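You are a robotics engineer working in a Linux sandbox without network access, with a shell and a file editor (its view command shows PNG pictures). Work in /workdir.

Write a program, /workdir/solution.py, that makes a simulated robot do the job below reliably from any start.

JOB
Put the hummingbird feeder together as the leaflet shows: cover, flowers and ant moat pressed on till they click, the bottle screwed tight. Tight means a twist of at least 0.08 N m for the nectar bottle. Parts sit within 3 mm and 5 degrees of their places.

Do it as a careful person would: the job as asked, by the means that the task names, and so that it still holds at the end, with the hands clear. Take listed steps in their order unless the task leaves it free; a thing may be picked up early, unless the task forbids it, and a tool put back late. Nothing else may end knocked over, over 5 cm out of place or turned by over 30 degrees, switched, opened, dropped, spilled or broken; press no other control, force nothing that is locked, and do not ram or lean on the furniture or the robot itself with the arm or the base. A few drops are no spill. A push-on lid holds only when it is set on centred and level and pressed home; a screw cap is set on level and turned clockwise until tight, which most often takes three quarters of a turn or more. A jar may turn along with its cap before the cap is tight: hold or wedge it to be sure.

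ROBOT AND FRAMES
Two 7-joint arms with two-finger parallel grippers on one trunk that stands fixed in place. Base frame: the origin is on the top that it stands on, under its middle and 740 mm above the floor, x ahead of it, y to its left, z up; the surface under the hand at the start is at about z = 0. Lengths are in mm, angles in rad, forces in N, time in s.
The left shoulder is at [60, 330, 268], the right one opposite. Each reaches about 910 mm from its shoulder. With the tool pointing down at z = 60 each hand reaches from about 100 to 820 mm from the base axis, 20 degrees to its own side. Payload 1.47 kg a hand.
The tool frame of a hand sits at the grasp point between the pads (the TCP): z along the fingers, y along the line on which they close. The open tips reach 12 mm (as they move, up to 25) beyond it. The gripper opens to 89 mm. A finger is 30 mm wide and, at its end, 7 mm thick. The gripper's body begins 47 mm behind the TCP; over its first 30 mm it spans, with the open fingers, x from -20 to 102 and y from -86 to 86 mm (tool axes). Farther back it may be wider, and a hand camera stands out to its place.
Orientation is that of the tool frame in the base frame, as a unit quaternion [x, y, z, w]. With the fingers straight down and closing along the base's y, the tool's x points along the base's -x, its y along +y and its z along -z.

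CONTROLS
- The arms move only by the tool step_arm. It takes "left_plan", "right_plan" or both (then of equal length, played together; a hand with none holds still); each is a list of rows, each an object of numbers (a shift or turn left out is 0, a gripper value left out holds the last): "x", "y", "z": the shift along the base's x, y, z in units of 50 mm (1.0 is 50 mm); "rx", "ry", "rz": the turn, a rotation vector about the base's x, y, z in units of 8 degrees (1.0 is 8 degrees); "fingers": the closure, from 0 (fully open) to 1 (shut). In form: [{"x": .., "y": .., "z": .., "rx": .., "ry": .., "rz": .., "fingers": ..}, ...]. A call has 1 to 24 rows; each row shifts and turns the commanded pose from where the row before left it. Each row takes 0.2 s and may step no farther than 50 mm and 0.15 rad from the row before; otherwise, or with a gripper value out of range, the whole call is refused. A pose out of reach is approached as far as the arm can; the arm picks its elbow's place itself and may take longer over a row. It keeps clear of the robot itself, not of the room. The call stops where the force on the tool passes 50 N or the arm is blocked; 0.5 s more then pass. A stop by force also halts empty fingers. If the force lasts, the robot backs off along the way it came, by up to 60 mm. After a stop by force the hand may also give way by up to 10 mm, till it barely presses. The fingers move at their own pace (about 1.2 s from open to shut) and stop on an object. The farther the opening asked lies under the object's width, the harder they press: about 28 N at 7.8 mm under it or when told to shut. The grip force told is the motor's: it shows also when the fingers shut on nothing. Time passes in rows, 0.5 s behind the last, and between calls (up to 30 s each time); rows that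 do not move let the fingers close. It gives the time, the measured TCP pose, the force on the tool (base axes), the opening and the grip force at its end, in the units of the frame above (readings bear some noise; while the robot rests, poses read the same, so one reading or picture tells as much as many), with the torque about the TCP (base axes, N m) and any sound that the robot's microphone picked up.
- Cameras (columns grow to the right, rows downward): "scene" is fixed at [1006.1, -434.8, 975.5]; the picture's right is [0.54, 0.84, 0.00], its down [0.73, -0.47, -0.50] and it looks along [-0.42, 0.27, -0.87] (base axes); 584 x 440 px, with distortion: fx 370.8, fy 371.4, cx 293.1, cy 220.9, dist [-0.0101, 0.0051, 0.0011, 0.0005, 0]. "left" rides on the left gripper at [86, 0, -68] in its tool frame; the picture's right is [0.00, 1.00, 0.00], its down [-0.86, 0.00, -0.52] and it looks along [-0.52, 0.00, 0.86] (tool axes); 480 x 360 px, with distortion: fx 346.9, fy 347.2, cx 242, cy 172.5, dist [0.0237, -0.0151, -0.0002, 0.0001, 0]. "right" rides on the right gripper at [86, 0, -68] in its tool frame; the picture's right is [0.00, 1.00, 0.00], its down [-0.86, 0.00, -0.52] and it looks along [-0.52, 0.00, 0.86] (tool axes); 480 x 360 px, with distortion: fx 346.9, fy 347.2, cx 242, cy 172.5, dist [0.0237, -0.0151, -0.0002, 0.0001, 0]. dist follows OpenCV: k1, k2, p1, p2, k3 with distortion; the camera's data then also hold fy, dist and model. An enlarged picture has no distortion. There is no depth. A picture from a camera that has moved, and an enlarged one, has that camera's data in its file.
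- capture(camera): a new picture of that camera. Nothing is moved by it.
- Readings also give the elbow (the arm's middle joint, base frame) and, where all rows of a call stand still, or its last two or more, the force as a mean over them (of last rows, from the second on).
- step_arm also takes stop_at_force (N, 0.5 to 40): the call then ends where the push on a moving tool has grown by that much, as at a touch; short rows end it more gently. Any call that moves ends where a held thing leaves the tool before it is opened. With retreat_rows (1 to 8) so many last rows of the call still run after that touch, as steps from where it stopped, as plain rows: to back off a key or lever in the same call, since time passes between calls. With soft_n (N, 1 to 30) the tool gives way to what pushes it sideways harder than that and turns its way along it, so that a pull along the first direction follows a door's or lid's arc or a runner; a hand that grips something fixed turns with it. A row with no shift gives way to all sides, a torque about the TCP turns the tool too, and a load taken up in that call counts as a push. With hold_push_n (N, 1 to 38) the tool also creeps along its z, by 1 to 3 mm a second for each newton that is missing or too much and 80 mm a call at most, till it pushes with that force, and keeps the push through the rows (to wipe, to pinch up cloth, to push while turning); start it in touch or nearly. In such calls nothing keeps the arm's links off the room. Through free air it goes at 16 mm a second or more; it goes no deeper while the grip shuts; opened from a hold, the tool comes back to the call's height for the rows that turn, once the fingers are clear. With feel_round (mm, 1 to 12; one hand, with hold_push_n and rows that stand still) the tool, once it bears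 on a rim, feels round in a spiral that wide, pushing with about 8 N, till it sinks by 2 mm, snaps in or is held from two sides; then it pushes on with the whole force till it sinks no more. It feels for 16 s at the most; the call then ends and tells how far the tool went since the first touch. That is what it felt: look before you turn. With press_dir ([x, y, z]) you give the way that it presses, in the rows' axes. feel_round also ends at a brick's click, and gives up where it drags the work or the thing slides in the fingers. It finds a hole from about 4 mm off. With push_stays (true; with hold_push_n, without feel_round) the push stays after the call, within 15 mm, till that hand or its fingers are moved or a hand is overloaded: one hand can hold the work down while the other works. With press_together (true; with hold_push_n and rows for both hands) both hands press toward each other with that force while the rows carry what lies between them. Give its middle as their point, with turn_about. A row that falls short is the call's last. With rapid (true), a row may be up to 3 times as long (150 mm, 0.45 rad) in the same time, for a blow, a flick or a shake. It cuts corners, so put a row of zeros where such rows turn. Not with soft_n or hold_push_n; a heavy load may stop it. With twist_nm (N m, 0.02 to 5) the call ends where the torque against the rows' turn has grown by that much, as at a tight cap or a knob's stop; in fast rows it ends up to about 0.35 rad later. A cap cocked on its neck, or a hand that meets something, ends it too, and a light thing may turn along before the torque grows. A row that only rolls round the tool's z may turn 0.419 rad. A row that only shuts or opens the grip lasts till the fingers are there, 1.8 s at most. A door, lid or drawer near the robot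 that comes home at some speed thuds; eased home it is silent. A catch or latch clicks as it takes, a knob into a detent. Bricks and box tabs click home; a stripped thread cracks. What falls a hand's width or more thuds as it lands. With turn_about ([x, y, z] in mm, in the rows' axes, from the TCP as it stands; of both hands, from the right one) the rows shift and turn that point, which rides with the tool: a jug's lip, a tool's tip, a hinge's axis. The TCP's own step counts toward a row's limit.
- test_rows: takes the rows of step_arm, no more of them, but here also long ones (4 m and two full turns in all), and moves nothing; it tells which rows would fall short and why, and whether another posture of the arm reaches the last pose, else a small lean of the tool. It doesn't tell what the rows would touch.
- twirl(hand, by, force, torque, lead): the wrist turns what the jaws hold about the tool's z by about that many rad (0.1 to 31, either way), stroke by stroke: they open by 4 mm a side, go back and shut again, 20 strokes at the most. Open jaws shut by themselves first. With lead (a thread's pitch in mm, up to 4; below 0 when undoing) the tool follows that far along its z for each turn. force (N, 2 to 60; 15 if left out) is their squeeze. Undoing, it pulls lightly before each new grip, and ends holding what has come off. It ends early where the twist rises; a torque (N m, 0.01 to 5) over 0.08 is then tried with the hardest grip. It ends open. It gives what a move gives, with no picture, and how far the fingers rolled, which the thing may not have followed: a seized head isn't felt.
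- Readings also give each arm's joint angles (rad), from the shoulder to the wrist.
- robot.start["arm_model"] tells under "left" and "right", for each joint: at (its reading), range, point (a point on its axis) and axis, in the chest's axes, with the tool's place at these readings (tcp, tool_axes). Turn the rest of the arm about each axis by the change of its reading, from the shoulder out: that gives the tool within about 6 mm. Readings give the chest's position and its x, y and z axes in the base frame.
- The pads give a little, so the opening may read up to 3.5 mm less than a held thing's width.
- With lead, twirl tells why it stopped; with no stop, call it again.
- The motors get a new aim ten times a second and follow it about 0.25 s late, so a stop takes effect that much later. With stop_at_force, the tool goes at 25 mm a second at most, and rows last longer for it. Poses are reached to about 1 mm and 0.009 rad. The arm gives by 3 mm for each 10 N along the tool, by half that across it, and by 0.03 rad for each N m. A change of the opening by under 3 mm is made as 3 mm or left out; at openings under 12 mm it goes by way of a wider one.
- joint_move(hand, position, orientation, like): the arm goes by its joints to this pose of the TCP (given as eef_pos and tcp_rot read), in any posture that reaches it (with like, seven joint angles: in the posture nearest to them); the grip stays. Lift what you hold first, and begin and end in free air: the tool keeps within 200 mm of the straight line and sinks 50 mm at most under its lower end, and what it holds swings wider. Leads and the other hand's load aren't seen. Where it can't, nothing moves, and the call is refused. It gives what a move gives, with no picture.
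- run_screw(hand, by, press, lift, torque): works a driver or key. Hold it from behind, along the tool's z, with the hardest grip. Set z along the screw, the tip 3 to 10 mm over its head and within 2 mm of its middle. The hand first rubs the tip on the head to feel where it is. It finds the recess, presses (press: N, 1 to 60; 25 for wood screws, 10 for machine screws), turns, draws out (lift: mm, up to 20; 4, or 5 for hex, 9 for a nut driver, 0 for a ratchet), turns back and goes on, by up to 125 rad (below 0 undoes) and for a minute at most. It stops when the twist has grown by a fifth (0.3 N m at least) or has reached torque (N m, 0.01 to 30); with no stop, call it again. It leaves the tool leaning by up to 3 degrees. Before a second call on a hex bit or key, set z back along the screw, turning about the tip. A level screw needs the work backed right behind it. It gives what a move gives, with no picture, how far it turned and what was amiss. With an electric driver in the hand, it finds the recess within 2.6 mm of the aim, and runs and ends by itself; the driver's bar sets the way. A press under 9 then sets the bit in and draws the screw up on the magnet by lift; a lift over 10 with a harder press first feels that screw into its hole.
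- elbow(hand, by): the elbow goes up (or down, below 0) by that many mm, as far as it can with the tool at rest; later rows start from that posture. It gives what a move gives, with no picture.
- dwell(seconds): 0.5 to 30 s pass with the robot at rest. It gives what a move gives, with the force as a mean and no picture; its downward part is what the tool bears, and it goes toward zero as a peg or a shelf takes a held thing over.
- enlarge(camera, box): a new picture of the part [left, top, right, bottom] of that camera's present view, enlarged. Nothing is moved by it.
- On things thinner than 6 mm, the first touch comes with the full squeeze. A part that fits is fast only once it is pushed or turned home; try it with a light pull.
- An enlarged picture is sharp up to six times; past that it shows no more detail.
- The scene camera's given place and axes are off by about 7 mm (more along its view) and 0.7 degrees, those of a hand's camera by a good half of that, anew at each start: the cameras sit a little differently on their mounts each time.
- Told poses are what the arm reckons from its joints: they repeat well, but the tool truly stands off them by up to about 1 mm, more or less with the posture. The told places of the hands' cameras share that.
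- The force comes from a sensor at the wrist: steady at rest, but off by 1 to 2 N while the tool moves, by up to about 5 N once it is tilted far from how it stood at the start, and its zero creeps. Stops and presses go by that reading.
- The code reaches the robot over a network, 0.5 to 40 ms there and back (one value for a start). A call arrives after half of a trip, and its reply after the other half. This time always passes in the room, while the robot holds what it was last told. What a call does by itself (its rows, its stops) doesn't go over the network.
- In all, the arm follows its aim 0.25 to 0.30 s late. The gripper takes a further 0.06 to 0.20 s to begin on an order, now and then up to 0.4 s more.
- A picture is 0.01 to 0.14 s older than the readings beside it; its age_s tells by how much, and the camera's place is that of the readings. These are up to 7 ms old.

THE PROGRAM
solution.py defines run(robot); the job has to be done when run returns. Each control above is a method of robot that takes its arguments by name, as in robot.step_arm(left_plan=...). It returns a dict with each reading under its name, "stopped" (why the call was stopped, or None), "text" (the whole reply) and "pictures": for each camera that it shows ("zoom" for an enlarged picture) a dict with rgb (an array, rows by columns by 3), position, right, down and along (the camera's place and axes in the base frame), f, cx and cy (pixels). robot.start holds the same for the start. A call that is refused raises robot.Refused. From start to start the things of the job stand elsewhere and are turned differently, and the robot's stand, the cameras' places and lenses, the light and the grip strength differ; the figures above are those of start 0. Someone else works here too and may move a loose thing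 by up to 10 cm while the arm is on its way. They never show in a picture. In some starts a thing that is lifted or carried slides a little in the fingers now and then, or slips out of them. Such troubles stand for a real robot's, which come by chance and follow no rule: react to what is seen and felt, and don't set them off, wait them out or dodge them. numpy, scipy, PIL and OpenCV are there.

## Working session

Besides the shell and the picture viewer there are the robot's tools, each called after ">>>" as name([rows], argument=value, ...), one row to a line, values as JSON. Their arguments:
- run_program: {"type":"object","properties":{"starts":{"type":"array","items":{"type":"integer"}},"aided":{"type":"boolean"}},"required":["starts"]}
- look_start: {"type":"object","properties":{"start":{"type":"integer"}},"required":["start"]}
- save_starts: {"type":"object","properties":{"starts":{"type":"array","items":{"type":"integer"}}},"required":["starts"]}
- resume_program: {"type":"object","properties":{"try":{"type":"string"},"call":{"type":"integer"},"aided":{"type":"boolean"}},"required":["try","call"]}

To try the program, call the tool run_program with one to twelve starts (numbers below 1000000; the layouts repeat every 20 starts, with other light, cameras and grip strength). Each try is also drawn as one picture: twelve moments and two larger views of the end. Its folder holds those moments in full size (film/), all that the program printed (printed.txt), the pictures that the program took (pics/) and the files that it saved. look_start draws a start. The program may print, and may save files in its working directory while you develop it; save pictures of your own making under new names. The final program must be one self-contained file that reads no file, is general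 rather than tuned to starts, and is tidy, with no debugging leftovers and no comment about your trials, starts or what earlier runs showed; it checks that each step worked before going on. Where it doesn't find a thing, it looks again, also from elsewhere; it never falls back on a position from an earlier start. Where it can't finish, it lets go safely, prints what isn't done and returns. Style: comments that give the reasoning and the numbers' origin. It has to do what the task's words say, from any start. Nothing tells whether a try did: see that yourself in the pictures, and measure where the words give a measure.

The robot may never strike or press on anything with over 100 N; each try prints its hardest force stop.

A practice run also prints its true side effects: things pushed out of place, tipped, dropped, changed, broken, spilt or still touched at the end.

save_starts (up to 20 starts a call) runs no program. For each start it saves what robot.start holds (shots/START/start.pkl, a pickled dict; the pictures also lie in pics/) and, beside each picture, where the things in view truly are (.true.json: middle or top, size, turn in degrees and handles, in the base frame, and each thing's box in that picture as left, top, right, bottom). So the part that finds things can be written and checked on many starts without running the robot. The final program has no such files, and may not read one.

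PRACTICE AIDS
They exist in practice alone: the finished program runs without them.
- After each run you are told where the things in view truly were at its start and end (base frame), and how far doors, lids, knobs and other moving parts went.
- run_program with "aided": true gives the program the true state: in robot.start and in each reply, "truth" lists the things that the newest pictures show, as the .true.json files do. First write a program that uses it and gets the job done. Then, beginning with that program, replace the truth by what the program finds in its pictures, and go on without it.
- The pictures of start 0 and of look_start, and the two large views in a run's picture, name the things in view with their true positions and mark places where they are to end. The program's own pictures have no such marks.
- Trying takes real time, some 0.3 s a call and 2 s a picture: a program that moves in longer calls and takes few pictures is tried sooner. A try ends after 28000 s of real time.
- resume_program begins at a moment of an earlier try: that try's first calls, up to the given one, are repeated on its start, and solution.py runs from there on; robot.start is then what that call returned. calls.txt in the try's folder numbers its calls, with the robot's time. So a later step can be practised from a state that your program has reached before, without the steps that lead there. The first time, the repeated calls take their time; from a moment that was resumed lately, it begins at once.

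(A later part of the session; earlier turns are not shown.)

>>> run_program(starts=[100,201,202,203,204,208,209,212,215,216], aided=true)

```text
start 100: the program ran to its end; ended at 398 s after 313 calls; force stops 0; side effects: none; picture: runs/037_start100/film.png
truly, at the start (base frame, mm): feeder basin middle [432.0, -124.0, 20.0], turned -155.0 degrees; perch ring middle [656.0, -168.0, 10.0], turned -83.0 degrees; feeder cover middle [872.0, -249.0, 15.0], turned -59.0 degrees; plastic flower middle [-26.0, -193.0, 13.0], turned 152.0 degrees; plastic flower middle [145.0, -29.0, 13.0], turned -149.0 degrees; plastic flower middle [273.0, -170.0, 13.0], turned 105.0 degrees; plastic flower middle [255.0, -51.0, 11.0], turned -11.0 degrees; nectar bottle middle [43.0, -188.0, 29.0], turned -134.0 degrees; ant moat middle [253.0, 2.0, 28.0], turned -83.0 degrees; feeder leaflet middle [459.0, 313.0, 133.0], turned -4.0 degrees; drying board middle [153.0, -109.0, 28.0], turned 0.0 degrees
truly, at the end (base frame, mm): feeder basin middle [434.0, -128.0, 20.0], turned -161.0 degrees; perch ring middle [434.0, -128.0, 28.0], turned -42.0 degrees; feeder cover middle [434.0, -128.0, 45.0], turned 16.0 degrees; plastic flower middle [472.0, -148.0, 58.0], turned 177.0 degrees; plastic flower middle [413.0, -166.0, 58.0], turned 174.0 degrees; plastic flower middle [396.0, -107.0, 58.0], turned 155.0 degrees; plastic flower middle [455.0, -90.0, 58.0], turned -169.0 degrees; nectar bottle middle [434.0, -128.0, 105.0], turned 9.0 degrees; ant moat middle [434.0, -128.0, 180.0], turned -69.0 degrees
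398 The feeder is assembled.

start 201: the program ran to its end; ended at 952 s after 730 calls; force stops 0; side effects: feeder bottle on the floor; picture: runs/037_start201/film.png
truly, at the start (base frame, mm): feeder basin middle [450.0, -144.0, 20.0], turned -85.0 degrees; perch ring middle [681.0, -142.0, 10.0], turned -8.0 degrees; feeder cover middle [869.0, -13.0, 15.0], turned -95.0 degrees; plastic flower middle [237.0, 52.0, 13.0], turned -54.0 degrees; plastic flower middle [361.0, 3.0, 13.0], turned -84.0 degrees; plastic flower middle [-7.0, -131.0, 25.0], turned -68.0 degrees; plastic flower middle [144.0, -121.0, 25.0], turned 65.0 degrees; nectar bottle middle [203.0, -192.0, 27.0], turned 17.0 degrees; ant moat middle [137.0, 71.0, 28.0], turned 46.0 degrees; feeder leaflet middle [513.0, 271.0, 133.0], turned -19.0 degrees; drying board middle [152.0, -110.0, 28.0], turned 0.0 degrees
truly, at the end (base frame, mm): feeder basin middle [456.0, -143.0, 20.0], turned -86.0 degrees; perch ring middle [456.0, -142.0, 28.0], turned -46.0 degrees; feeder cover middle [456.0, -143.0, 45.0], turned -46.0 degrees; plastic flower middle [413.0, -142.0, 58.0], turned -87.0 degrees; plastic flower middle [455.0, -186.0, 58.0], turned -169.0 degrees; plastic flower middle [499.0, -143.0, 58.0], turned -38.0 degrees; plastic flower middle [456.0, -100.0, 58.0], turned -9.0 degrees; nectar bottle middle [-104.0, -529.0, -713.0], turned 138.0 degrees; ant moat middle [137.0, 71.0, 28.0], turned 47.0 degrees
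280 DROP flower [216.  48. 225.]
282 the flowers: forced drop
312 DROP flower [207.  13. 121.]
313 the flowers: forced drop
348 DROP flower [286.  82.  84.]
349 the flowers: forced drop
412 DROP bottle [269. -34. 109.]
414 the bottle: forced drop
494 the bottle: the bottle is nowhere to be seen
566 the bottle: the bottle is nowhere to be seen
636 the bottle: the bottle is nowhere to be seen
710 the bottle: the bottle is nowhere to be seen
794 the bottle: the bottle is nowhere to be seen
871 the bottle: the bottle is nowhere to be seen
948 the bottle: the bottle is nowhere to be seen
952 Not done: the bottle, the ant moat

start 202: the program ran to its end; ended at 649 s after 538 calls; force stops 0; side effects: none; picture: runs/037_start202/film.png
truly, at the start (base frame, mm): feeder basin middle [194.0, 195.0, 20.0], turned 179.0 degrees; perch ring middle [386.0, 60.0, 10.0], turned -92.0 degrees; feeder cover middle [304.0, -222.0, 15.0], turned 177.0 degrees; plastic flower middle [394.0, 522.0, 13.0], turned -31.0 degrees; plastic flower middle [383.0, 381.0, 13.0], turned -4.0 degrees; plastic flower middle [163.0, 67.0, 13.0], turned 133.0 degrees; nectar bottle middle [349.0, 444.0, 27.0], turned -8.0 degrees; ant moat middle [415.0, 321.0, 28.0], turned -177.0 degrees; drying board middle [194.0, 539.0, 28.0], turned -85.0 degrees; feeder leaflet middle [614.0, 249.0, 133.0], turned -93.0 degrees
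truly, at the end (base frame, mm): feeder basin middle [216.0, -76.0, 20.0], turned -147.0 degrees; perch ring middle [216.0, -74.0, 28.0], turned -125.0 degrees; feeder cover middle [216.0, -76.0, 45.0], turned -169.0 degrees; plastic flower middle [192.0, -111.0, 58.0], turned 16.0 degrees; plastic flower middle [252.0, -100.0, 58.0], turned -104.0 degrees; plastic flower middle [181.0, -52.0, 58.0], turned -102.0 degrees; plastic flower middle [241.0, -40.0, 58.0], turned 127.0 degrees; nectar bottle middle [216.0, -76.0, 105.0], turned 10.0 degrees; ant moat middle [216.0, -76.0, 180.0], turned 122.0 degrees
74 DROP ring [267.  37.  96.]
75 the ring: forced drop
144 the ring: the fingers met something on their way to the ring
206 DROP cover [ 273. -177.  104.]
208 the cover: forced drop
260 DROP flower [406. 126. 112.]
261 the flowers: forced drop
281 DROP flower [299.  10. 118.]
282 the flowers: forced drop
304 DROP flower [377. 136. 123.]
306 the flowers: forced drop
511 DROP bottle [358. 412.  94.]
512 the bottle: forced drop
611 DROP moat [347.  70. 193.]
613 the ant moat: forced drop
649 The feeder is assembled.

start 203: the program ran to its end; ended at 751 s after 512 calls; force stops 0; side effects: none; picture: runs/037_start203/film.png
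truly, at the start (base frame, mm): feeder basin middle [377.0, -45.0, 20.0], turned -107.0 degrees; perch ring middle [614.0, 10.0, 10.0], turned 92.0 degrees; feeder cover middle [811.0, -223.0, 15.0], turned 89.0 degrees; plastic flower middle [-34.0, -161.0, 13.0], turned -63.0 degrees; plastic flower middle [193.0, -202.0, 13.0], turned 98.0 degrees; plastic flower middle [130.0, -188.0, 13.0], turned 43.0 degrees; plastic flower middle [87.0, -129.0, 24.0], turned 119.0 degrees; nectar bottle middle [142.0, 14.0, 27.0], turned 146.0 degrees; ant moat middle [242.0, 94.0, 28.0], turned -87.0 degrees; feeder leaflet middle [454.0, 196.0, 76.0], turned -48.0 degrees; drying board middle [110.0, -108.0, 28.0], turned 0.0 degrees
truly, at the end (base frame, mm): feeder basin middle [447.0, -255.0, 20.0], turned -129.0 degrees; perch ring middle [448.0, -255.0, 28.0], turned 80.0 degrees; feeder cover middle [447.0, -255.0, 45.0], turned 95.0 degrees; plastic flower middle [420.0, -288.0, 58.0], turned -71.0 degrees; plastic flower middle [249.0, -210.0, 13.0], turned 44.0 degrees; plastic flower middle [414.0, -227.0, 58.0], turned 47.0 degrees; plastic flower middle [475.0, -222.0, 58.0], turned 30.0 degrees; nectar bottle middle [142.0, 14.0, 27.0], turned 146.0 degrees; ant moat middle [242.0, 94.0, 28.0], turned -87.0 degrees
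115 DROP cover [ 626. -146.  233.]
116 the cover: forced drop
200 the flowers: the right hand finds no way there
278 DROP flower [ 230. -221.  103.]
279 the flowers: forced drop
298 DROP flower [ 342. -250.  121.]
299 the flowers: forced drop
427 the flowers: the flower is no longer as it was
461 the flowers: the right hand finds no way there
476 the flowers: the right hand finds no way there
489 the flowers: the right hand finds no way there
569 the flowers: the flower is no longer as it was
604 the flowers: the flower is not in the fingers as it should be
747 the flowers: the flower is no longer as it was
751 Not done: the flowers, the bottle, the ant moat

start 204: the program ran to its end; ended at 534 s after 436 calls; force stops 0; side effects: none; picture: runs/037_start204/film.png
truly, at the start (base frame, mm): feeder basin middle [285.0, 239.0, 20.0], turned -82.0 degrees; perch ring middle [211.0, 33.0, 10.0], turned 178.0 degrees; feeder cover middle [342.0, -215.0, 15.0], turned -113.0 degrees; plastic flower middle [360.0, 533.0, 13.0], turned -51.0 degrees; plastic flower middle [260.0, 438.0, 12.0], turned -5.0 degrees; plastic flower middle [159.0, 633.0, 13.0], turned 24.0 degrees; nectar bottle middle [14.0, 796.0, 27.0], turned 153.0 degrees; ant moat middle [339.0, 464.0, 28.0], turned 10.0 degrees; feeder leaflet middle [615.0, 90.0, 133.0], turned -90.0 degrees; drying board middle [212.0, 538.0, 28.0], turned -93.0 degrees
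truly, at the end (base frame, mm): feeder basin middle [380.0, 175.0, 20.0], turned -118.0 degrees; perch ring middle [379.0, 174.0, 28.0], turned 156.0 degrees; feeder cover middle [380.0, 175.0, 45.0], turned -84.0 degrees; plastic flower middle [346.0, 203.0, 58.0], turned 23.0 degrees; plastic flower middle [353.0, 142.0, 58.0], turned -160.0 degrees; plastic flower middle [407.0, 209.0, 58.0], turned -18.0 degrees; plastic flower middle [413.0, 148.0, 58.0], turned 80.0 degrees; nectar bottle middle [380.0, 175.0, 105.0], turned 64.0 degrees; ant moat middle [380.0, 175.0, 180.0], turned -31.0 degrees
135 DROP flower [395. 454. 103.]
136 the flowers: forced drop
158 DROP flower [380. 290. 137.]
159 the flowers: forced drop
180 DROP flower [379. 432. 111.]
181 the flowers: forced drop
199 the flowers: the flower is not in the fingers as it should be
217 the flowers: the flower is no longer as it was
391 DROP bottle [468. 385. 146.]
392 the bottle: forced drop
495 DROP moat [396. 364. 155.]
497 the ant moat: forced drop
534 The feeder is assembled.

start 208: the program ran to its end; ended at 543 s after 432 calls; force stops 0; side effects: none; picture: runs/037_start208/film.png
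truly, at the start (base frame, mm): feeder basin middle [476.0, -63.0, 20.0], turned -170.0 degrees; perch ring middle [420.0, 220.0, 10.0], turned -166.0 degrees; feeder cover middle [191.0, -55.0, 15.0], turned -66.0 degrees; plastic flower middle [547.0, 259.0, 11.0], turned 87.0 degrees; plastic flower middle [548.0, 66.0, 13.0], turned 108.0 degrees; plastic flower middle [610.0, 189.0, 12.0], turned -55.0 degrees; plastic flower middle [584.0, 304.0, 13.0], turned -142.0 degrees; nectar bottle middle [856.0, 293.0, 27.0], turned -137.0 degrees; ant moat middle [734.0, 71.0, 28.0], turned -25.0 degrees; feeder leaflet middle [575.0, -305.0, 133.0], turned 172.0 degrees; drying board middle [756.0, 232.0, 28.0], turned 174.0 degrees
truly, at the end (base frame, mm): feeder basin middle [480.0, -61.0, 20.0], turned 178.0 degrees; perch ring middle [481.0, -61.0, 28.0], turned 159.0 degrees; feeder cover middle [480.0, -61.0, 45.0], turned -103.0 degrees; plastic flower middle [503.0, -97.0, 58.0], turned 171.0 degrees; plastic flower middle [458.0, -24.0, 58.0], turned 41.0 degrees; plastic flower middle [444.0, -83.0, 58.0], turned 83.0 degrees; plastic flower middle [517.0, -38.0, 58.0], turned 108.0 degrees; nectar bottle middle [480.0, -61.0, 105.0], turned 22.0 degrees; ant moat middle [480.0, -61.0, 180.0], turned -42.0 degrees
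89 DROP cover [249. -77. 100.]
91 the cover: forced drop
172 DROP flower [480.  -0. 112.]
174 the flowers: forced drop
245 the flowers: the fingers met something on their way to the flower
265 DROP flower [448. -47. 144.]
266 the flowers: forced drop
322 the flowers: the flower is no longer as it was
543 The feeder is assembled.

start 209: the program ran to its end; ended at 549 s after 466 calls; force stops 0; side effects: none; picture: runs/037_start209/film.png
truly, at the start (base frame, mm): feeder basin middle [217.0, 215.0, 20.0], turned 0.0 degrees; perch ring middle [282.0, -2.0, 10.0], turned 70.0 degrees; feeder cover middle [307.0, -255.0, 15.0], turned -122.0 degrees; plastic flower middle [148.0, 486.0, 13.0], turned -60.0 degrees; plastic flower middle [174.0, 564.0, 13.0], turned -16.0 degrees; plastic flower middle [267.0, 424.0, 25.0], turned -110.0 degrees; plastic flower middle [300.0, 556.0, 13.0], turned -133.0 degrees; nectar bottle middle [370.0, 532.0, 27.0], turned 127.0 degrees; ant moat middle [340.0, 291.0, 28.0], turned 26.0 degrees; feeder leaflet middle [589.0, 123.0, 133.0], turned -75.0 degrees; drying board middle [240.0, 498.0, 28.0], turned -90.0 degrees
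truly, at the end (base frame, mm): feeder basin middle [267.0, 66.0, 20.0], turned -33.0 degrees; perch ring middle [268.0, 66.0, 28.0], turned 114.0 degrees; feeder cover middle [267.0, 66.0, 45.0], turned -126.0 degrees; plastic flower middle [260.0, 109.0, 58.0], turned -150.0 degrees; plastic flower middle [274.0, 24.0, 58.0], turned -61.0 degrees; plastic flower middle [225.0, 59.0, 58.0], turned -132.0 degrees; plastic flower middle [310.0, 73.0, 58.0], turned 58.0 degrees; nectar bottle middle [267.0, 66.0, 105.0], turned -110.0 degrees; ant moat middle [267.0, 66.0, 180.0], turned -15.0 degrees
59 DROP basin [322. 170. 108.]
60 the ring: forced drop
232 DROP flower [303. 449. 104.]
234 the flowers: forced drop
305 DROP flower [331. 443. 156.]
306 the flowers: forced drop
338 DROP flower [464. 148. 153.]
340 the flowers: forced drop
549 The feeder is assembled.

start 212: the program crashed; ended at 1150 s after 803 calls; force stops 1, the hardest at 50 N; side effects: feeder flower on the floor; picture: runs/037_start212/film.png
truly, at the start (base frame, mm): feeder basin middle [262.0, -205.0, 20.0], turned -50.0 degrees; perch ring middle [359.0, -416.0, 10.0], turned 141.0 degrees; feeder cover middle [583.0, -534.0, 15.0], turned 82.0 degrees; plastic flower middle [137.0, -273.0, 13.0], turned 80.0 degrees; plastic flower middle [324.0, -106.0, 13.0], turned -165.0 degrees; plastic flower middle [41.0, -228.0, 25.0], turned 164.0 degrees; plastic flower middle [150.0, 59.0, 13.0], turned 168.0 degrees; nectar bottle middle [171.0, -121.0, 27.0], turned -170.0 degrees; ant moat middle [190.0, -347.0, 28.0], turned -173.0 degrees; feeder leaflet middle [554.0, -62.0, 133.0], turned -49.0 degrees
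truly, at the end (base frame, mm): feeder basin middle [360.0, -203.0, 20.0], turned -22.0 degrees; perch ring middle [360.0, -203.0, 28.0], turned -13.0 degrees; feeder cover middle [360.0, -203.0, 45.0], turned 68.0 degrees; plastic flower middle [343.0, -163.0, 58.0], turned 93.0 degrees; plastic flower middle [399.0, -186.0, 58.0], turned 128.0 degrees; plastic flower middle [320.0, -219.0, 58.0], turned 1.0 degrees; nectar bottle middle [154.0, -124.0, 27.0], turned 10.0 degrees; ant moat middle [190.0, -347.0, 28.0], turned -173.0 degrees
_run_module_as_main
  File "<frozen runpy>", line 88, in _run_code
  File "solution.py", line 2659, in run
    Job(robot).run()
    ~~~~~~~~~~~~~~^^
  File "solution.py", line 2674, in <lambda>
    new = lambda *a, **k: f(old, *a, **k)
                          ~^^^^^^^^^^^^^^
  File "solution.py", line 2747, in _
    try: old(self)
         ~~~^^^^^^
  File "solution.py", line 2079, in run
    while steps and self.persist(*steps[0]):
                    ~~~~~~~~~~~~^^^^^^^^^^^
  File "solution.py", line 2095, in persist
    if step():
       ~~~~^^
  File "solution.py", line 2150, in add_flowers
    return self.click_in(table.flowers)
           ~~~~~~~~~~~~~^^^^^^^^^^^^^^^
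  File "solution.py", line 2159, in click_in
    self.find(part)
    ~~~~~~~~~^^^^^^
  File "solution.py", line 2431, in find
    self.table.locate(part)
    ~~~~~~~~~~~~~~~~~^^^^^^
  File "solution.py", line 1882, in locate
    for views, bounds in self.searches(part):
                         ~~~~~~~~~~~~~^^^^^^
  File "solution.py", line 1871, in searches
    views = self.survey()
  File "solution.py", line 1772, in survey
    choice = rig.reach(hand, ways, np.tile([0, 0, 0.6, 0.6, 0.6, 0.6], len(stops)))
  File "solution.py", line 1451, in reach
    if legs and all(self.leg(hand, each) for each in legs):
                ~~~^^^^^^^^^^^^^^^^^^^^^^^^^^^^^^^^^^^^^^^
  File "solution.py", line 1451, in <genexpr>
    if legs and all(self.leg(hand, each) for each in legs):
                    ~~~~~~~~^^^^^^^^^^^^
  File "solution.py", line 2783, in leg
    return old_leg(self, hand, joints, splits)
  File "solution.py", line 1461, in leg
    stopped = self.joint_move(hand, joints)
  File "solution.py", line 1473, in joint_move
    return self.call('joint_move', hand=hand, position=position.tolist(), like=joints.tolist(),
           ~~~~~~~~~^^^^^^^^^^^^^^^^^^^^^^^^^^^^^^^^^^^^^^^^^^^^^^^^^^^^^^^^^^^^^^^^^^^^^^^^^^^
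                     orientation=Rotation.from_matrix(rotation).as_quat().tolist())['stopped']
                     ^^^^^^^^^^^^^^^^^^^^^^^^^^^^^^^^^^^^^^^^^^^^^^^^^^^^^^^^^^^^^^
  File "solution.py", line 2674, in <lambda>
    new = lambda *a, **k: f(old, *a, **k)
                          ~^^^^^^^^^^^^^^
  File "solution.py", line 2705, in _
    if st['t'] > CAP: raise SystemError('time cap')
                      ^^^^^^^^^^^^^^^^^^^^^^^^^^^^^
SystemError: time cap

start 215: the program ran to its end; ended at 707 s after 622 calls; force stops 0; side effects: feeder bottle on the floor; picture: runs/037_start215/film.png
truly, at the start (base frame, mm): feeder basin middle [180.0, 6.0, 20.0], turned 19.0 degrees; perch ring middle [351.0, -200.0, 10.0], turned -92.0 degrees; feeder cover middle [232.0, -439.0, 15.0], turned -117.0 degrees; plastic flower middle [178.0, 372.0, 13.0], turned 47.0 degrees; plastic flower middle [148.0, 431.0, 11.0], turned -150.0 degrees; plastic flower middle [308.0, -60.0, 13.0], turned -76.0 degrees; plastic flower middle [421.0, 0.0, 13.0], turned 63.0 degrees; nectar bottle middle [321.0, 352.0, 27.0], turned 92.0 degrees; ant moat middle [479.0, 187.0, 28.0], turned -159.0 degrees; feeder leaflet middle [567.0, -138.0, 133.0], turned -91.0 degrees; drying board middle [240.0, 298.0, 28.0], turned -90.0 degrees
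truly, at the end (base frame, mm): feeder basin middle [230.0, 29.0, 20.0], turned 11.0 degrees; perch ring middle [229.0, 30.0, 28.0], turned -57.0 degrees; feeder cover middle [230.0, 29.0, 45.0], turned -64.0 degrees; plastic flower middle [244.0, 70.0, 58.0], turned -23.0 degrees; plastic flower middle [216.0, -12.0, 58.0], turned -106.0 degrees; plastic flower middle [189.0, 43.0, 58.0], turned -79.0 degrees; plastic flower middle [271.0, 15.0, 58.0], turned 5.0 degrees; ant moat middle [479.0, 187.0, 28.0], turned -159.0 degrees
105 DROP cover [ 330. -118.  113.]
106 the cover: forced drop
248 DROP flower [272. -23. 118.]
250 the flowers: forced drop
364 DROP bottle [486. 113. 201.]
366 the bottle: forced drop
422 the bottle: the bottle is nowhere to be seen
468 the bottle: the bottle is nowhere to be seen
514 the bottle: the bottle is nowhere to be seen
562 the bottle: the bottle is nowhere to be seen
606 the bottle: the bottle is nowhere to be seen
656 the bottle: the bottle is nowhere to be seen
702 the bottle: the bottle is nowhere to be seen
707 Not done: the bottle, the ant moat

start 216: the program ran to its end; ended at 698 s after 604 calls; force stops 0; side effects: feeder bottle on the floor; picture: runs/037_start216/film.png
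truly, at the start (base frame, mm): feeder basin middle [334.0, 47.0, 20.0], turned -179.0 degrees; perch ring middle [575.0, -171.0, 10.0], turned -141.0 degrees; feeder cover middle [870.0, -19.0, 15.0], turned -153.0 degrees; plastic flower middle [33.0, -142.0, 25.0], turned -91.0 degrees; plastic flower middle [225.0, 69.0, 13.0], turned 138.0 degrees; plastic flower middle [78.0, -168.0, 13.0], turned 64.0 degrees; plastic flower middle [507.0, 4.0, 13.0], turned 143.0 degrees; nectar bottle middle [-20.0, -189.0, 29.0], turned -49.0 degrees; ant moat middle [129.0, 12.0, 28.0], turned -111.0 degrees; feeder leaflet middle [485.0, 309.0, 133.0], turned -5.0 degrees
truly, at the end (base frame, mm): feeder basin middle [452.0, 95.0, 20.0], turned 172.0 degrees; perch ring middle [453.0, 95.0, 28.0], turned -101.0 degrees; feeder cover middle [452.0, 95.0, 45.0], turned -115.0 degrees; plastic flower middle [493.0, 110.0, 58.0], turned -71.0 degrees; plastic flower middle [466.0, 55.0, 58.0], turned -88.0 degrees; plastic flower middle [438.0, 136.0, 58.0], turned 103.0 degrees; plastic flower middle [412.0, 81.0, 58.0], turned 95.0 degrees; ant moat middle [129.0, 12.0, 28.0], turned -111.0 degrees
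112 DROP cover [569. 113. 157.]
114 the cover: forced drop
167 DROP flower [267.  68. 103.]
168 the flowers: forced drop
359 DROP bottle [360. -21. 137.]
360 the bottle: forced drop
406 the bottle: the bottle is nowhere to be seen
450 the bottle: the bottle is nowhere to be seen
492 the bottle: the bottle is nowhere to be seen
537 the bottle: the bottle is nowhere to be seen
603 the bottle: the bottle is nowhere to be seen
643 the bottle: the bottle is nowhere to be seen
690 the bottle: the bottle is nowhere to be seen
698 Not done: the bottle, the ant moat
```

```bash
cd /workdir && cat runs/037_start212/printed.txt | head -24 | cut -c1-150; grep -n "STOP" runs/037_start212/log.txt | grep -v "as much as was asked" | cut -c1-260; echo; for r in 201 215 216; do grep -A9 "DROP bottle" runs/037_start$r/log.txt | cut -c1-140; done
```

```text
58 the ring: the fingers missed the basin
103 DROP basin [ 376. -233.  110.]
104 the ring: forced drop
154 the cover: the cover slipped out
201 DROP flower [224. -84. 139.]
202 the flowers: forced drop
277 DROP flower [ 266. -184.  137.]
278 the flowers: forced drop
360 the flowers: no hand gets at the flower
381 the flowers: the flower is not in the fingers as it should be
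384 DROP flower [263.  -7. 100.]
385 the flowers: forced drop
614 the flowers: the left hand finds no way there
793 the flowers: the flower is nowhere to be seen
871 the flowers: the flower is nowhere to be seen
958 the flowers: the flower is nowhere to be seen
1015 the flowers: the flower is nowhere to be seen
1075 the flowers: the flower is nowhere to be seen
1138 the flowers: the flower is nowhere to be seen
Traceback (most recent call last):
123:153.5   #123 line<lift<pick r [ 582.3 -534.    94.2] tilt 0 F [-0.1  0.2 -0.2] Tz 0.0 w 5.9 q7 -1.80  STOP stopped in row 2 (right hand): the held thing left the tool; the commanded pose is now the measured one 
482:684.0   #428 feel<sweep<nudge l [ -48.  -270.3   33. ] tilt 34 F [-0.3  0.7 -1. ] Tz -0.01 w 2.9 q7 0.61  STOP stopped in row 2 (left hand): the force on the tool passed its limit at 50 N (the readings are from after the  stops so far: 1, the hardest at 50

412.5 PRINT DROP bottle [269. -34. 109.]
414.0   #338 fingers<leg<reach l [268.6 -33.8 108.7] tilt 13 F [-0.6 -0.6  0.2] Tz 0.02 w 0.0 q7 -0.85   
414.0 PRINT the bottle: forced drop
415.8   #339 fingers<release<recover l [268.6 -33.8 108.7] tilt 13 F [-0.7 -0.7  0.3] Tz 0.03 w 71.4 q7 -0.85   
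416.9   #340 line<release<recover l [268.1 -13.9 191.6] tilt 13 F [-0.4 -0.7  0. ] Tz 0.02 w 71.4 q7 -0.90   
419.6   #341 joint_move<leg<leg l [274.  -35.2 164.5] tilt 16 F [-0.8 -0.8  0.3] Tz 0.04 w 71.4 q7 0.77   
419.6 SEE identify bottle v105 [237.    0.2  34.6] tilt 101.5 low -0.0 share -0.05 err [341.  529.2 747.6] tilt 90 LOW
421.7   #343 joint_move<leg<leg l [175.3 -94.6 277.4] tilt 1 F [-0.5 -0.9  0.2] Tz 0.0 w 71.4 q7 1.35   
421.7 SPOT bottle None v106
424.1   #345 joint_move<leg<leg l [ 331.4 -135.4  277.8] tilt 1 F [-0.8 -0.7  0.2] Tz 0.01 w 71.4 q7 0.00   
364.3 PRINT DROP bottle [486. 113. 201.]
366.0   #312 fingers<leg<reach l [485.9 113.2 201.1] tilt 36 F [0.7 0.8 1.8] Tz -0.13 w 0.0 q7 1.12   
366.0 PRINT the bottle: forced drop
367.8   #313 fingers<release<recover l [485.9 113.2 201.1] tilt 36 F [0.9 0.8 1.7] Tz -0.14 w 72.4 q7 1.12   
368.9   #314 line<release<recover l [447.  144.8 270.4] tilt 36 F [1.  0.7 1.6] Tz -0.14 w 72.4 q7 0.93   
371.3   #315 joint_move<leg<leg l [556.  189.4 321.9] tilt 60 F [1.  2.1 1.7] Tz -0.34 w 72.4 q7 -0.40   
373.5   #316 joint_move<leg<leg l [449.2 198.4 155.2] tilt 27 F [0.7 0.9 1.7] Tz -0.11 w 72.4 q7 -1.74   
373.5 SEE identify bottle v85 [519.2  14.5  34.6] tilt 101.5 low -0.0 share 0.06 err [ 64.2 116.5 747.6] tilt 90 LOW
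379.7   #318 joint_move<leg<leg l [382.  118.8 277.5] tilt 1 F [-0.2  0.1 -0.1] Tz -0.01 w 72.4 q7 2.57   
379.7 SPOT bottle None v86
358.7 PRINT DROP bottle [360. -21. 137.]
360.5   #301 fingers<leg<reach l [360.4 -20.8 136.6] tilt 39 F [-0.5  0.1 -0.7] Tz 0.03 w 0.0 q7 0.10   heard: thud, thud
360.5 PRINT the bottle: forced drop
362.5   #302 fingers<release<recover l [360.4 -20.8 136.5] tilt 39 F [-0.5  0.1 -0.6] Tz 0.02 w 72.0 q7 0.10   
363.8   #303 line<release<recover l [321.1  16.5 202.5] tilt 39 F [-0.5 -0.1 -0.4] Tz 0.04 w 72.0 q7 1.35   
367.2   #304 feel<recover<persist l [288.9  47.7 256.8] tilt 39 F [-0.2 -0.2 -0.7] Tz 0.03 w 72.0 q7 1.54   
368.7   #305 joint_move<leg<leg l [277.6  15.7 159.7] tilt 27 F [-0.3 -0.4 -0.4] Tz 0.04 w 72.0 q7 2.16   
368.7 SEE identify bottle v88 [350.1 -31.5  34.6] tilt 101.4 low 0.0 share 0.06 err [-216.9    6.5  747.6] tilt 90 LOW
371.1   #307 joint_move<leg<leg l [243.1 -30.1 278.1] tilt 1 F [ 0.8 -0.2  0.3] Tz 0.0 w 72.0 q7 2.06   
371.1 SPOT bottle None v89
```

```bash
cd /workdir && grep -v "#\|dwell" runs/037_start203/log.txt | awk '$1>270' | cut -c1-135 | grep -v "BOARD\|refine_board"
```

```text
274.2 HAND flower v61 d [-0.4 -0.   0.2] [-0.  -0.2  0.4] share 0.91 err [-0.5 -0.1 -0.2] tilt 1 
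277.8 PRINT DROP flower [ 230. -221.  103.]
279.1 PRINT the flowers: forced drop
282.5 SEE identify flower v62 [234.2 -46.2  12.2] tilt 0.0 low -0.2 share 1.00 err [ 0.2 -0.2 -0.8] tilt 0 
282.5 SEE identify bottle v64 [142.6  13.9  26.8] tilt 91.0 low -0.8 share 0.94 err [ 0.6 -0.1 -0.2] tilt 90 
282.5 PLAN flower ('left', 'grip 1', array([ 341.5, -251.7,   45. ]), 0.0, True) cpu 0.2
287.1 SEE confirm flower v65 [234.5 -45.8  12.3] tilt 0.0 low -0.0 share 1.00 err [ 0.5  0.2 -0.7] tilt 0 
292.7 HAND flower v66 d [0.3 0.  0.1] [ 0.   0.1 -0.1] share 0.88 err [-0.1 -0.2 -0.2] tilt 0 
297.6 PRINT DROP flower [ 342. -250.  121.]
298.7 PRINT the flowers: forced drop
302.6 SEE identify flower v67 [ 254.6 -230.    12.1] tilt 180.0 low -0.3 share 0.87 err [ 0.6 -0.  -0.9] tilt 180 
302.6 PLAN flower None cpu 0.2
302.6 PLAN flower ('left', 'grip 23', array([235., -30.,   0.]), None, False) cpu 1.1
312.2 SEE confirm flower v68 [ 253.3 -229.1   12. ] tilt 180.0 low -0.3 share 1.00 err [-0.7  0.9 -1. ] tilt 180 
317.8 HAND flower v69 d [ 0.3 -0.1  2.3] [ 0.  -0.3 -0. ] share 0.88 err [-1.   0.1 -2.6] tilt 180 
336.7 SEE identify flower v70 [ 316.7 -193.1   54.9] tilt 41.4 low 43.0 share -0.03 err [-22.3  -1.1  -3.1] tilt 0 LOW
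339.3 SEE identify ring v71 [ 370.5 -220.3   27.3] tilt 0.0 low 18.2 share 0.97 err [ 0.5  0.7 -0.7] tilt 0 
339.3 SEE follow cover v73 [ 371.3 -220.8   44.9] tilt 0.1 low 29.8 share 0.98 err [ 1.3  0.2 -0.1] tilt 0 
341.7 SPOT flower None v74
344.1 SPOT flower [ 219.4 -200.8   12.3] v75
346.4 SEE identify flower v76 [ 219.3 -195.7   11.9] tilt 123.4 low -0.0 share 0.97 err [-0.7 -0.7  0.9] tilt 124 
346.4 PLAN flower None cpu 0.2
346.4 PLAN flower ('left', 'grip 18', array([ 220., -210.,    0.]), 0.9, False) cpu 0.5
351.7 SEE confirm flower v77 [ 217.9 -193.    11.5] tilt 123.4 low -0.3 share 0.95 err [-2.1  2.   0.5] tilt 124 
357.3 HAND flower v78 d [-0.8 -0.1  1.5] [ 0.  -0.4 -0.3] share 0.84 err [-0.7  1.6 -0. ] tilt 124 
370.4 SEE identify flower v79 [234.6 -31.1  12.1] tilt 180.0 low -0.3 share 1.00 err [-0.4 -0.1 -0.9] tilt 180 
370.4 PLAN flower None cpu 0.2
370.4 PLAN flower ('left', 'grip 38', array([ 310., -120.,    0.]), None, False) cpu 1.3
377.9 SEE confirm flower v81 [234.7 -31.5  12.2] tilt 180.0 low -0.2 share 0.94 err [-0.3 -0.5 -0.8] tilt 180 
383.5 HAND flower v82 d [0.1 0.  0.5] [ 0. -0.  0.] share 0.66 err [ 0.  -0.4 -0.2] tilt 180 
393.3 SEE identify flower v83 [ 221.7 -210.    12.3] tilt 41.2 low -0.1 share 1.00 err [-0.3 -0.   0.3] tilt 42 
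393.3 PLAN flower ('left', 'grip 5', array([ 341.9, -252. ,   45. ]), 0.0, True) cpu 0.3
400.7 SEE confirm flower v84 [ 222.5 -209.8   12.3] tilt 41.2 low -0.1 share 0.99 err [0.5 0.2 0.3] tilt 42 
406.2 HAND flower v85 d [0.2 0.1 0.9] [-0.   0.   0.4] share 0.76 err [-0.2 -0.2 -0.1] tilt 41 
409.2 HAND flower v86 d [0.6 0.1 0.3] [ 0.  -0.1 -0. ] share 0.80 err [ 0.6  0.3 -0. ] tilt 1 
409.2 SEE follow cover v87 [ 371.1 -220.4   45. ] tilt 0.0 low 30.0 share 1.00 err [ 1.1  0.6 -0. ] tilt 0 
421.0 SEE identify flower v88 [ 309.5 -118.2   11.9] tilt 117.7 low -0.2 share 0.90 err [ 0.5  1.8 -1.1] tilt 180 
421.0 PLAN flower None cpu 0.2
421.0 PLAN flower ('left', 'grip 18', array([ 220., -210.,    0.]), 0.9, False) cpu 0.5
427.2 SEE confirm flower v90 [ 309.2 -117.8   12.1] tilt 117.4 low -0.5 share 0.45 err [ 0.2  2.2 -0.9] tilt 180 LOW
427.2 PRINT the flowers: the flower is no longer as it was
429.6 SEE identify flower v91 [ 309.6 -120.8   12.1] tilt 180.0 low -0.2 share 0.99 err [ 0.6 -0.8 -0.9] tilt 180 
429.6 PLAN flower None cpu 0.2
429.6 PLAN flower ('left', 'grip 39', array([ 220., -210.,    0.]), None, False) cpu 1.5
439.8 SEE confirm flower v93 [ 309.2 -119.8   12. ] tilt 180.0 low -0.4 share 1.00 err [ 0.2  0.2 -1. ] tilt 180 
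445.9 HAND flower v94 d [-0.7  0.4  0.1] [ 0.1 -0.1 -0. ] share 0.96 err [ 0.9  0.2 -1.6] tilt 178 
453.4 SEE identify flower v95 [ 221.  -208.8   12. ] tilt 180.0 low -0.3 share 1.00 err [ 0.   0.2 -1. ] tilt 180 
453.4 PLAN flower None cpu 0.3
453.4 PLAN flower ('right', 'grip 23', array([295., -15.,   0.]), None, False) cpu 1.5
461.4 PRINT the flowers: the right hand finds no way there
471.9 SEE identify flower v96 [ 220.9 -207.8   12. ] tilt 180.0 low -0.3 share 0.97 err [-0.1  1.2 -1. ] tilt 180 
471.9 PLAN flower None cpu 0.3
471.9 PLAN flower ('right', 'grip 23', array([295., -15.,   0.]), None, False) cpu 1.6
475.6 PRINT the flowers: the right hand finds no way there
485.7 SEE identify flower v97 [ 221.2 -208.1   12.3] tilt 180.0 low -0.1 share 0.89 err [ 0.2  0.9 -0.7] tilt 180 
485.7 PLAN flower None cpu 0.3
485.7 PLAN flower ('right', 'grip 23', array([295., -15.,   0.]), None, False) cpu 1.7
489.3 PRINT the flowers: the right hand finds no way there
502.2 SEE identify flower v98 [ 221.6 -209.3   12.2] tilt 180.0 low -0.1 share 1.00 err [ 0.6 -0.3 -0.8] tilt 180 
505.1 SEE identify ring v99 [ 373.5 -221.3   27.4] tilt 0.0 low 18.3 share 0.84 err [ 1.5 -0.3 -0.6] tilt 0 
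505.1 SEE follow cover v100 [ 373.2 -222.9   45.1] tilt 0.0 low 30.1 share 0.98 err [ 1.2 -0.9  0.1] tilt 0 
521.7 SEE identify ring v101 [ 447.1 -254.6   27.1] tilt 0.1 low 17.9 share 1.00 err [-0.9  0.4 -0.9] tilt 0 
521.7 SEE follow cover v102 [ 446.2 -253.4   45.1] tilt 0.1 low 30.0 share 0.96 err [-0.8  1.6  0.1] tilt 0 
524.1 SEE identify flower v103 [ 220.7 -208.3   12. ] tilt 180.0 low -0.3 share 1.00 err [-0.3  0.7 -1. ] tilt 180 
524.1 PLAN flower None cpu 0.3
524.1 PLAN flower ('right', 'grip 36', array([ 310., -195.,    0.]), None, False) cpu 1.9
534.3 SEE confirm flower v104 [ 221.9 -208.4   12. ] tilt 180.0 low -0.3 share 1.00 err [ 0.9  0.6 -1. ] tilt 180 
540.0 HAND flower v105 d [-1.2  0.1  0.5] [ 0.   0.3 -0. ] share 0.89 err [-0.1  0.2 -0.9] tilt 180 
540.0 REFUSED joint_move joint_move<leg<leg it found no way there; nothing moved
541.9 REFUSED joint_move joint_move<leg<leg it found no way there; nothing moved
552.6 SEE identify flower v106 [ 308.7 -195.3   12.2] tilt 180.0 low -0.2 share 1.00 err [-0.3 -0.3 -0.8] tilt 180 
552.6 PLAN flower None cpu 0.3
552.6 PLAN flower ('left', 'grip 23', array([ 310., -195.,    0.]), None, False) cpu 1.7
569.3 SEE confirm flower v107 [ 309.3 -195.4   12.4] tilt 180.0 low 0.0 share 0.04 err [-55.7 -56.4  -0.6] tilt 180 LOW
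569.3 PRINT the flowers: the flower is no longer as it was
572.9 SEE identify flower v108 [ 263.2 -155.3   12.3] tilt 0.0 low -0.0 share -0.06 err [-109.8  -25.3   -0.7] tilt 180 LOW
583.4 SEE identify ring v109 [ 448.3 -253.8   27.3] tilt 0.1 low 18.1 share 1.00 err [ 0.3  1.2 -0.7] tilt 0 
583.4 SEE follow cover v110 [ 448.3 -253.7   45.3] tilt 0.1 low 30.2 share 0.97 err [1.3 1.3 0.3] tilt 0 
584.9 SPOT flower [ 374.7 -129.3   12.3] v111
588.3 SEE identify flower v112 [ 374.5 -127.5   11. ] tilt 118.5 low -1.9 share 0.92 err [ 1.5  2.5 -2. ] tilt 180 
588.3 PLAN flower None cpu 0.3
588.3 PLAN flower ('right', 'grip 22', array([ 310., -195.,    0.]), None, False) cpu 2.6
598.6 SEE confirm flower v113 [ 376.1 -129.5   12.9] tilt 118.6 low -0.0 share 0.32 err [ 3.1  0.5 -0.1] tilt 180 LOW
604.2 HAND flower v114 d [0.4 0.2 0.3] [ 0.   0.1 -0.1] share 0.19 err [ 0.1  2.7 -1.5] tilt 180 LOW
604.2 PRINT the flowers: the flower is not in the fingers as it should be
613.1 SEE identify flower v115 [ 311.  -196.7   12.2] tilt 180.0 low -0.2 share 1.00 err [-1.   0.3 -0.8] tilt 180 
613.1 PLAN flower None cpu 0.3
613.1 PLAN flower ('right', 'grip 39', array([ 310., -195.,    0.]), None, False) cpu 1.9
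618.4 SEE confirm flower v116 [ 311.  -196.3   12.1] tilt 180.0 low -0.2 share 1.00 err [-1.   0.7 -0.9] tilt 180 
624.0 HAND flower v117 d [-1.1  0.1  0.2] [-0.1  0.3 -0. ] share 0.97 err [-0.6  0.6 -0.7] tilt 179 
632.2 SEE identify flower v118 [ 309.8 -194.6   12.1] tilt 180.0 low -0.3 share 1.00 err [-0.2  0.4 -0.9] tilt 180 
632.2 PLAN flower None cpu 0.3
632.2 PLAN flower ('left', 'grip 23', array([ 295., -255.,    0.]), None, False) cpu 1.9
646.0 SEE confirm flower v119 [ 308.8 -194.6   12. ] tilt 179.9 low -0.4 share 1.00 err [-1.2  0.4 -1. ] tilt 180 
652.6 HAND flower v120 d [ 0.5 -0.   2.8] [ 0.  -0.3 -0.1] share 0.84 err [-0.5  0.5 -2.9] tilt 179 
665.3 SEE identify flower v121 [ 293.1 -251.7   12.1] tilt 180.0 low -0.3 share 0.99 err [ 0.1  0.3 -0.9] tilt 180 
665.3 PLAN flower None cpu 0.3
665.3 PLAN flower ('left', 'grip 36', array([ 340., -135.,    0.]), None, False) cpu 1.8
671.8 SEE confirm flower v122 [ 292.6 -251.8   12. ] tilt 179.9 low -0.3 share 1.00 err [-0.4  0.2 -1. ] tilt 180 
677.4 HAND flower v123 d [ 0.1 -0.   1.3] [-0.   0.5 -0.1] share 0.97 err [-0.9 -0.5 -1.3] tilt 180 
688.2 SEE identify flower v124 [ 340.8 -135.1   12.2] tilt 180.0 low -0.2 share 0.98 err [-0.2 -0.1 -0.8] tilt 180 
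688.2 PLAN flower None cpu 0.3
688.2 PLAN flower ('left', 'grip 37', array([ 310., -195.,    0.]), None, False) cpu 1.9
694.4 SEE confirm flower v125 [ 340.5 -134.8   12.1] tilt 180.0 low -0.2 share 1.00 err [-0.5  0.2 -0.9] tilt 180 
700.1 HAND flower v126 d [-0.3 -0.   0.4] [ 0.  -0.2 -0.1] share 0.89 err [ 0.8 -0.2 -0.5] tilt 180 
709.3 SEE identify flower v127 [ 308.9 -195.4   12.1] tilt 180.0 low -0.3 share 1.00 err [-0.1 -0.4 -0.9] tilt 180 
709.3 PLAN flower None cpu 0.4
709.3 PLAN flower ('left', 'grip 23', array([ 250., -210.,    0.]), None, False) cpu 2.1
720.9 SEE confirm flower v128 [ 307.7 -195.1   12. ] tilt 179.9 low -0.3 share 1.00 err [-1.3 -0.1 -1. ] tilt 180 
726.5 HAND flower v129 d [0.  0.  2.8] [-0.  -0.4  0.1] share 0.90 err [-0.5 -0.  -2.9] tilt 180 
737.6 SEE identify flower v130 [ 248.1 -211.3   11. ] tilt 122.3 low -0.9 share 1.00 err [-0.9 -1.3 -2. ] tilt 180 
737.6 PLAN flower None cpu 0.4
737.6 PLAN flower ('left', 'grip 22', array([295., -15.,   0.]), None, False) cpu 3.2
747.2 SEE confirm flower v131 [ 248.  -209.    11.9] tilt 122.3 low 0.1 share 0.32 err [-1.   1.  -1.1] tilt 180 LOW
747.2 PRINT the flowers: the flower is no longer as it was
751.0 PRINT Not done: the flowers, the bottle, the ant moat
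751.0 END cpu 155 MB 340
```

```bash
cd /workdir && awk '$1>380 && $1<700' runs/037_start212/log.txt | grep -v "joint_move\|dwell\|BOARD\|refine_board\|fingers<" | cut -c1-150
```

```text
380.6   #296 line<lift<pick l [224.2   6.4  87. ] tilt 36 F [-0.3 -0.1 -0.4] Tz 0.01 w 28.4 q7 -2.11   
380.6 HAND flower v78 d [1.3 0.  1.6] [ 0.  -0.2 -0.2] share 0.33 err [-1.8  0.9 -1.9] tilt 126 LOW
380.6 PRINT the flowers: the flower is not in the fingers as it should be
382.1   #298 leg<reach<carry l [263.   -6.7  99.9] tilt 37 F [-0.5 -0.4 -0.4] Tz 0.03 w 36.7 q7 -1.99   
383.9 PRINT DROP flower [263.  -7. 100.]
385.2 PRINT the flowers: forced drop
387.7   #303 line<release<recover l [230.1   1.1 143.5] tilt 38 F [-0.2  0.  -0.3] Tz 0.0 w 41.1 q7 -1.79   
401.5 SEE identify flower v79 [ -21.8 -278.3   11.9] tilt 123.8 low 0.2 share 0.87 err [-0.8  1.7  0.9] tilt 124 
401.5 PLAN flower None cpu 0.2
401.5 PLAN flower None cpu 0.7
421.5 PLAN flower None cpu 0.7
424.1 PLAN flower None cpu 0.7
443.6   #324 feel<sweep<nudge l [ -20.9 -231.6   31.9] tilt 34 F [-0.6  0.2 -0.7] Tz 0.04 w 0.0 q7 0.43   
446.0   #325 feel<sweep<nudge l [ -34.8 -264.1   31.2] tilt 34 F [-0.9  0.2 -1. ] Tz 0.06 w 0.0 q7 0.59  STOP stopped in row 2 (left hand): the force 
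447.9   #326 line<shift<sweep l [ -32.3 -260.7   86.3] tilt 34 F [-0.4  0.1 -0.7] Tz 0.03 w 0.0 q7 0.70   
456.6 SEE identify flower v80 [295.5  29.   12.5] tilt 41.3 low 0.0 share -0.07 err [183.5 -28.    1.5] tilt 124 LOW
459.7 SEE identify ring v81 [ 305.4 -260.8   27.4] tilt 0.1 low 18.2 share 0.99 err [ 0.4  1.2 -0.6] tilt 0 
459.7 SEE follow cover v82 [ 305.3 -261.6   45.2] tilt 0.0 low 30.1 share 0.98 err [-0.7  0.4  0.2] tilt 0 
461.6 SPOT flower [116.9  52.2  12.3] v83
464.0 SEE identify flower v84 [112.1  57.5  11.1] tilt 124.4 low -0.4 share 0.95 err [0.1 0.5 0.1] tilt 124 
464.0 PLAN flower None cpu 0.2
464.0 PLAN flower ('left', 'grip 18', array([ 295., -105.,    0.]), 0.9, False) cpu 0.4
468.2 SEE confirm flower v85 [113.2  56.9  11.2] tilt 124.4 low -0.4 share 0.90 err [ 1.2 -0.1  0.2] tilt 124 
469.1   #344 line<pick<move l [149.6  47.3  66.7] tilt 37 F [ 0.6 -0.4 -0.2] Tz -0.03 w 41.1 q7 -0.39   
471.4   #345 feel<pick<move l [124.8  54.3  31.1] tilt 37 F [ 0.7 -0.4  0.2] Tz -0.03 w 41.1 q7 -0.36   
474.0   #347 line<lift<pick l [124.5  54.   86.5] tilt 37 F [ 0.6 -0.6 -0.2] Tz -0.05 w 28.4 q7 -0.45   
474.0 HAND flower v86 d [-0.1  0.1  0.4] [-0.  -0.8  0.6] share 0.70 err [ 1.6  0.1 -0.5] tilt 125 
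482.1   #350 feel<put_down<move l [ 309.4 -111.6   31.5] tilt 37 F [ 0.6 -0.5  0.6] Tz -0.03 w 28.4 q7 2.70   
484.2   #352 line<release<put_down l [ 339.7 -123.4   74.1] tilt 37 F [ 0.5 -0.5 -0.5] Tz -0.03 w 41.1 q7 2.68   
507.6 SEE identify flower v87 [ -31.6 -292.6   11.8] tilt 120.9 low -0.8 share 0.99 err [-1.6  1.4  0.8] tilt 124 
507.6 PLAN flower None cpu 0.2
507.6 PLAN flower None cpu 0.8
535.2 PLAN flower None cpu 0.8
537.9 PLAN flower None cpu 0.8
567.2   #377 feel<sweep<nudge r [ -48.9 -249.5   30.4] tilt 34 F [ 0.  -0.2  0.3] Tz 0.0 w 0.0 q7 -0.83   
569.4   #378 feel<sweep<nudge r [ -52.5 -275.8   32.4] tilt 33 F [-0.5  0.5  0.6] Tz 0.03 w 0.0 q7 -0.83  STOP stopped in row 2 (right hand): the forc
570.3   #379 line<shift<sweep r [ -50.6 -273.2   87.1] tilt 33 F [-0.1 -0.4  0.1] Tz 0.03 w 0.0 q7 -0.88   
578.2 SEE identify flower v88 [ 296.3 -105.4   12.3] tilt 41.2 low -0.1 share 0.98 err [-0.7  0.6  0.3] tilt 42 
578.2 PLAN flower ('right', 'grip 3', array([ 264.5, -275. ,   45. ]), 0.0, True) cpu 0.4
584.4 SEE confirm flower v89 [ 297.  -105.3   12.2] tilt 41.3 low -0.1 share 0.96 err [-0.   0.7  0.2] tilt 42 
585.3   #388 line<pick<bring r [271.1 -94.3  80.5] tilt 13 F [0.1 0.  0.7] Tz 0.0 w 24.9 q7 1.67   
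587.6   #389 feel<pick<bring r [281.5 -97.9  36.9] tilt 13 F [ 0.2 -0.4 -0.2] Tz 0.01 w 24.9 q7 1.78   
590.0   #391 line<lift<pick r [281.7 -98.2  92. ] tilt 13 F [-0.1 -0.5 -0.1] Tz 0.01 w 13.6 q7 1.61   
590.0 HAND flower v90 d [ 0.  -0.   0.9] [-0.1 -0.7  0.7] share 0.88 err [-1.3 -0.4 -0.6] tilt 41 
593.4 HAND flower v91 d [-0.1 -0.   1.3] [-0.  -0.4  0.4] share 0.71 err [-1.9  0.6 -0.5] tilt 1 
593.4 SEE follow cover v92 [ 304.4 -261.    44.9] tilt 0.0 low 29.9 share 0.98 err [-1.6  1.  -0.1] tilt 0 
595.9   #398 feel<lower<insert r [ 266.8 -276.6  109.7] tilt 28 F [-0.3 -0.1  0.1] Tz -0.01 w 13.6 q7 0.31   
596.8   #399 feel<lower<insert r [ 267.5 -275.8  102.5] tilt 29 F [-0.2 -0.3  0. ] Tz -0.02 w 13.6 q7 0.30   
598.2   #400 feel<lower<insert r [ 268.2 -276.1   88.7] tilt 28 F [0.1 0.3 0.1] Tz 0.0 w 13.6 q7 0.29  STOP stopped in row 1 (right hand): the force o
599.0   #401 line<shift<press r [ 268.2 -276.2   88.8] tilt 28 F [-0.4  0.   0.2] Tz -0.02 w 13.6 q7 0.29   
600.9   #403 line<release<click_in r [ 291.6 -286.4  137.8] tilt 28 F [ 0.  -0.3  0.2] Tz -0.02 w 24.4 q7 0.30   
605.7 SEE identify flower v93 [ -36.2 -297.8   11.8] tilt 123.5 low 0.0 share 0.98 err [-1.2  0.2  0.8] tilt 124 
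605.7 PLAN flower None cpu 0.2
605.7 PLAN flower ('left', 'grip 40', array([ 265., -105.,    0.]), None, False) cpu 0.9
614.2 PRINT the flowers: the left hand finds no way there
646.1 SEE identify flower v94 [ -36.2 -296.9   11. ] tilt 124.0 low -0.5 share 0.93 err [-1.2  1.1 -0. ] tilt 124 
646.1 PLAN flower None cpu 0.2
646.1 PLAN flower None cpu 0.8
657.0 PLAN flower None cpu 0.8
659.5 PLAN flower None cpu 0.8
682.3   #427 feel<sweep<nudge l [ -35.6 -249.4   31.1] tilt 34 F [-0.4  0.2 -0.9] Tz 0.02 w 0.0 q7 0.53   
684.0   #428 feel<sweep<nudge l [ -48.  -270.3   33. ] tilt 34 F [-0.3  0.7 -1. ] Tz -0.01 w 2.9 q7 0.61  STOP stopped in row 2 (left hand): the force
685.1   #429 line<shift<sweep l [ -46.3 -267.7   87.4] tilt 34 F [-0.4  0.2 -0.7] Tz 0.01 w 0.0 q7 0.83   heard: thud, thud|stops so far: 1, the harde
692.5 SEE identify flower v95 [  -3.6 -390.8   12.5] tilt 41.3 low 0.0 share -0.16 err [-268.6 -115.8  -45.5] tilt 0 LOW
```

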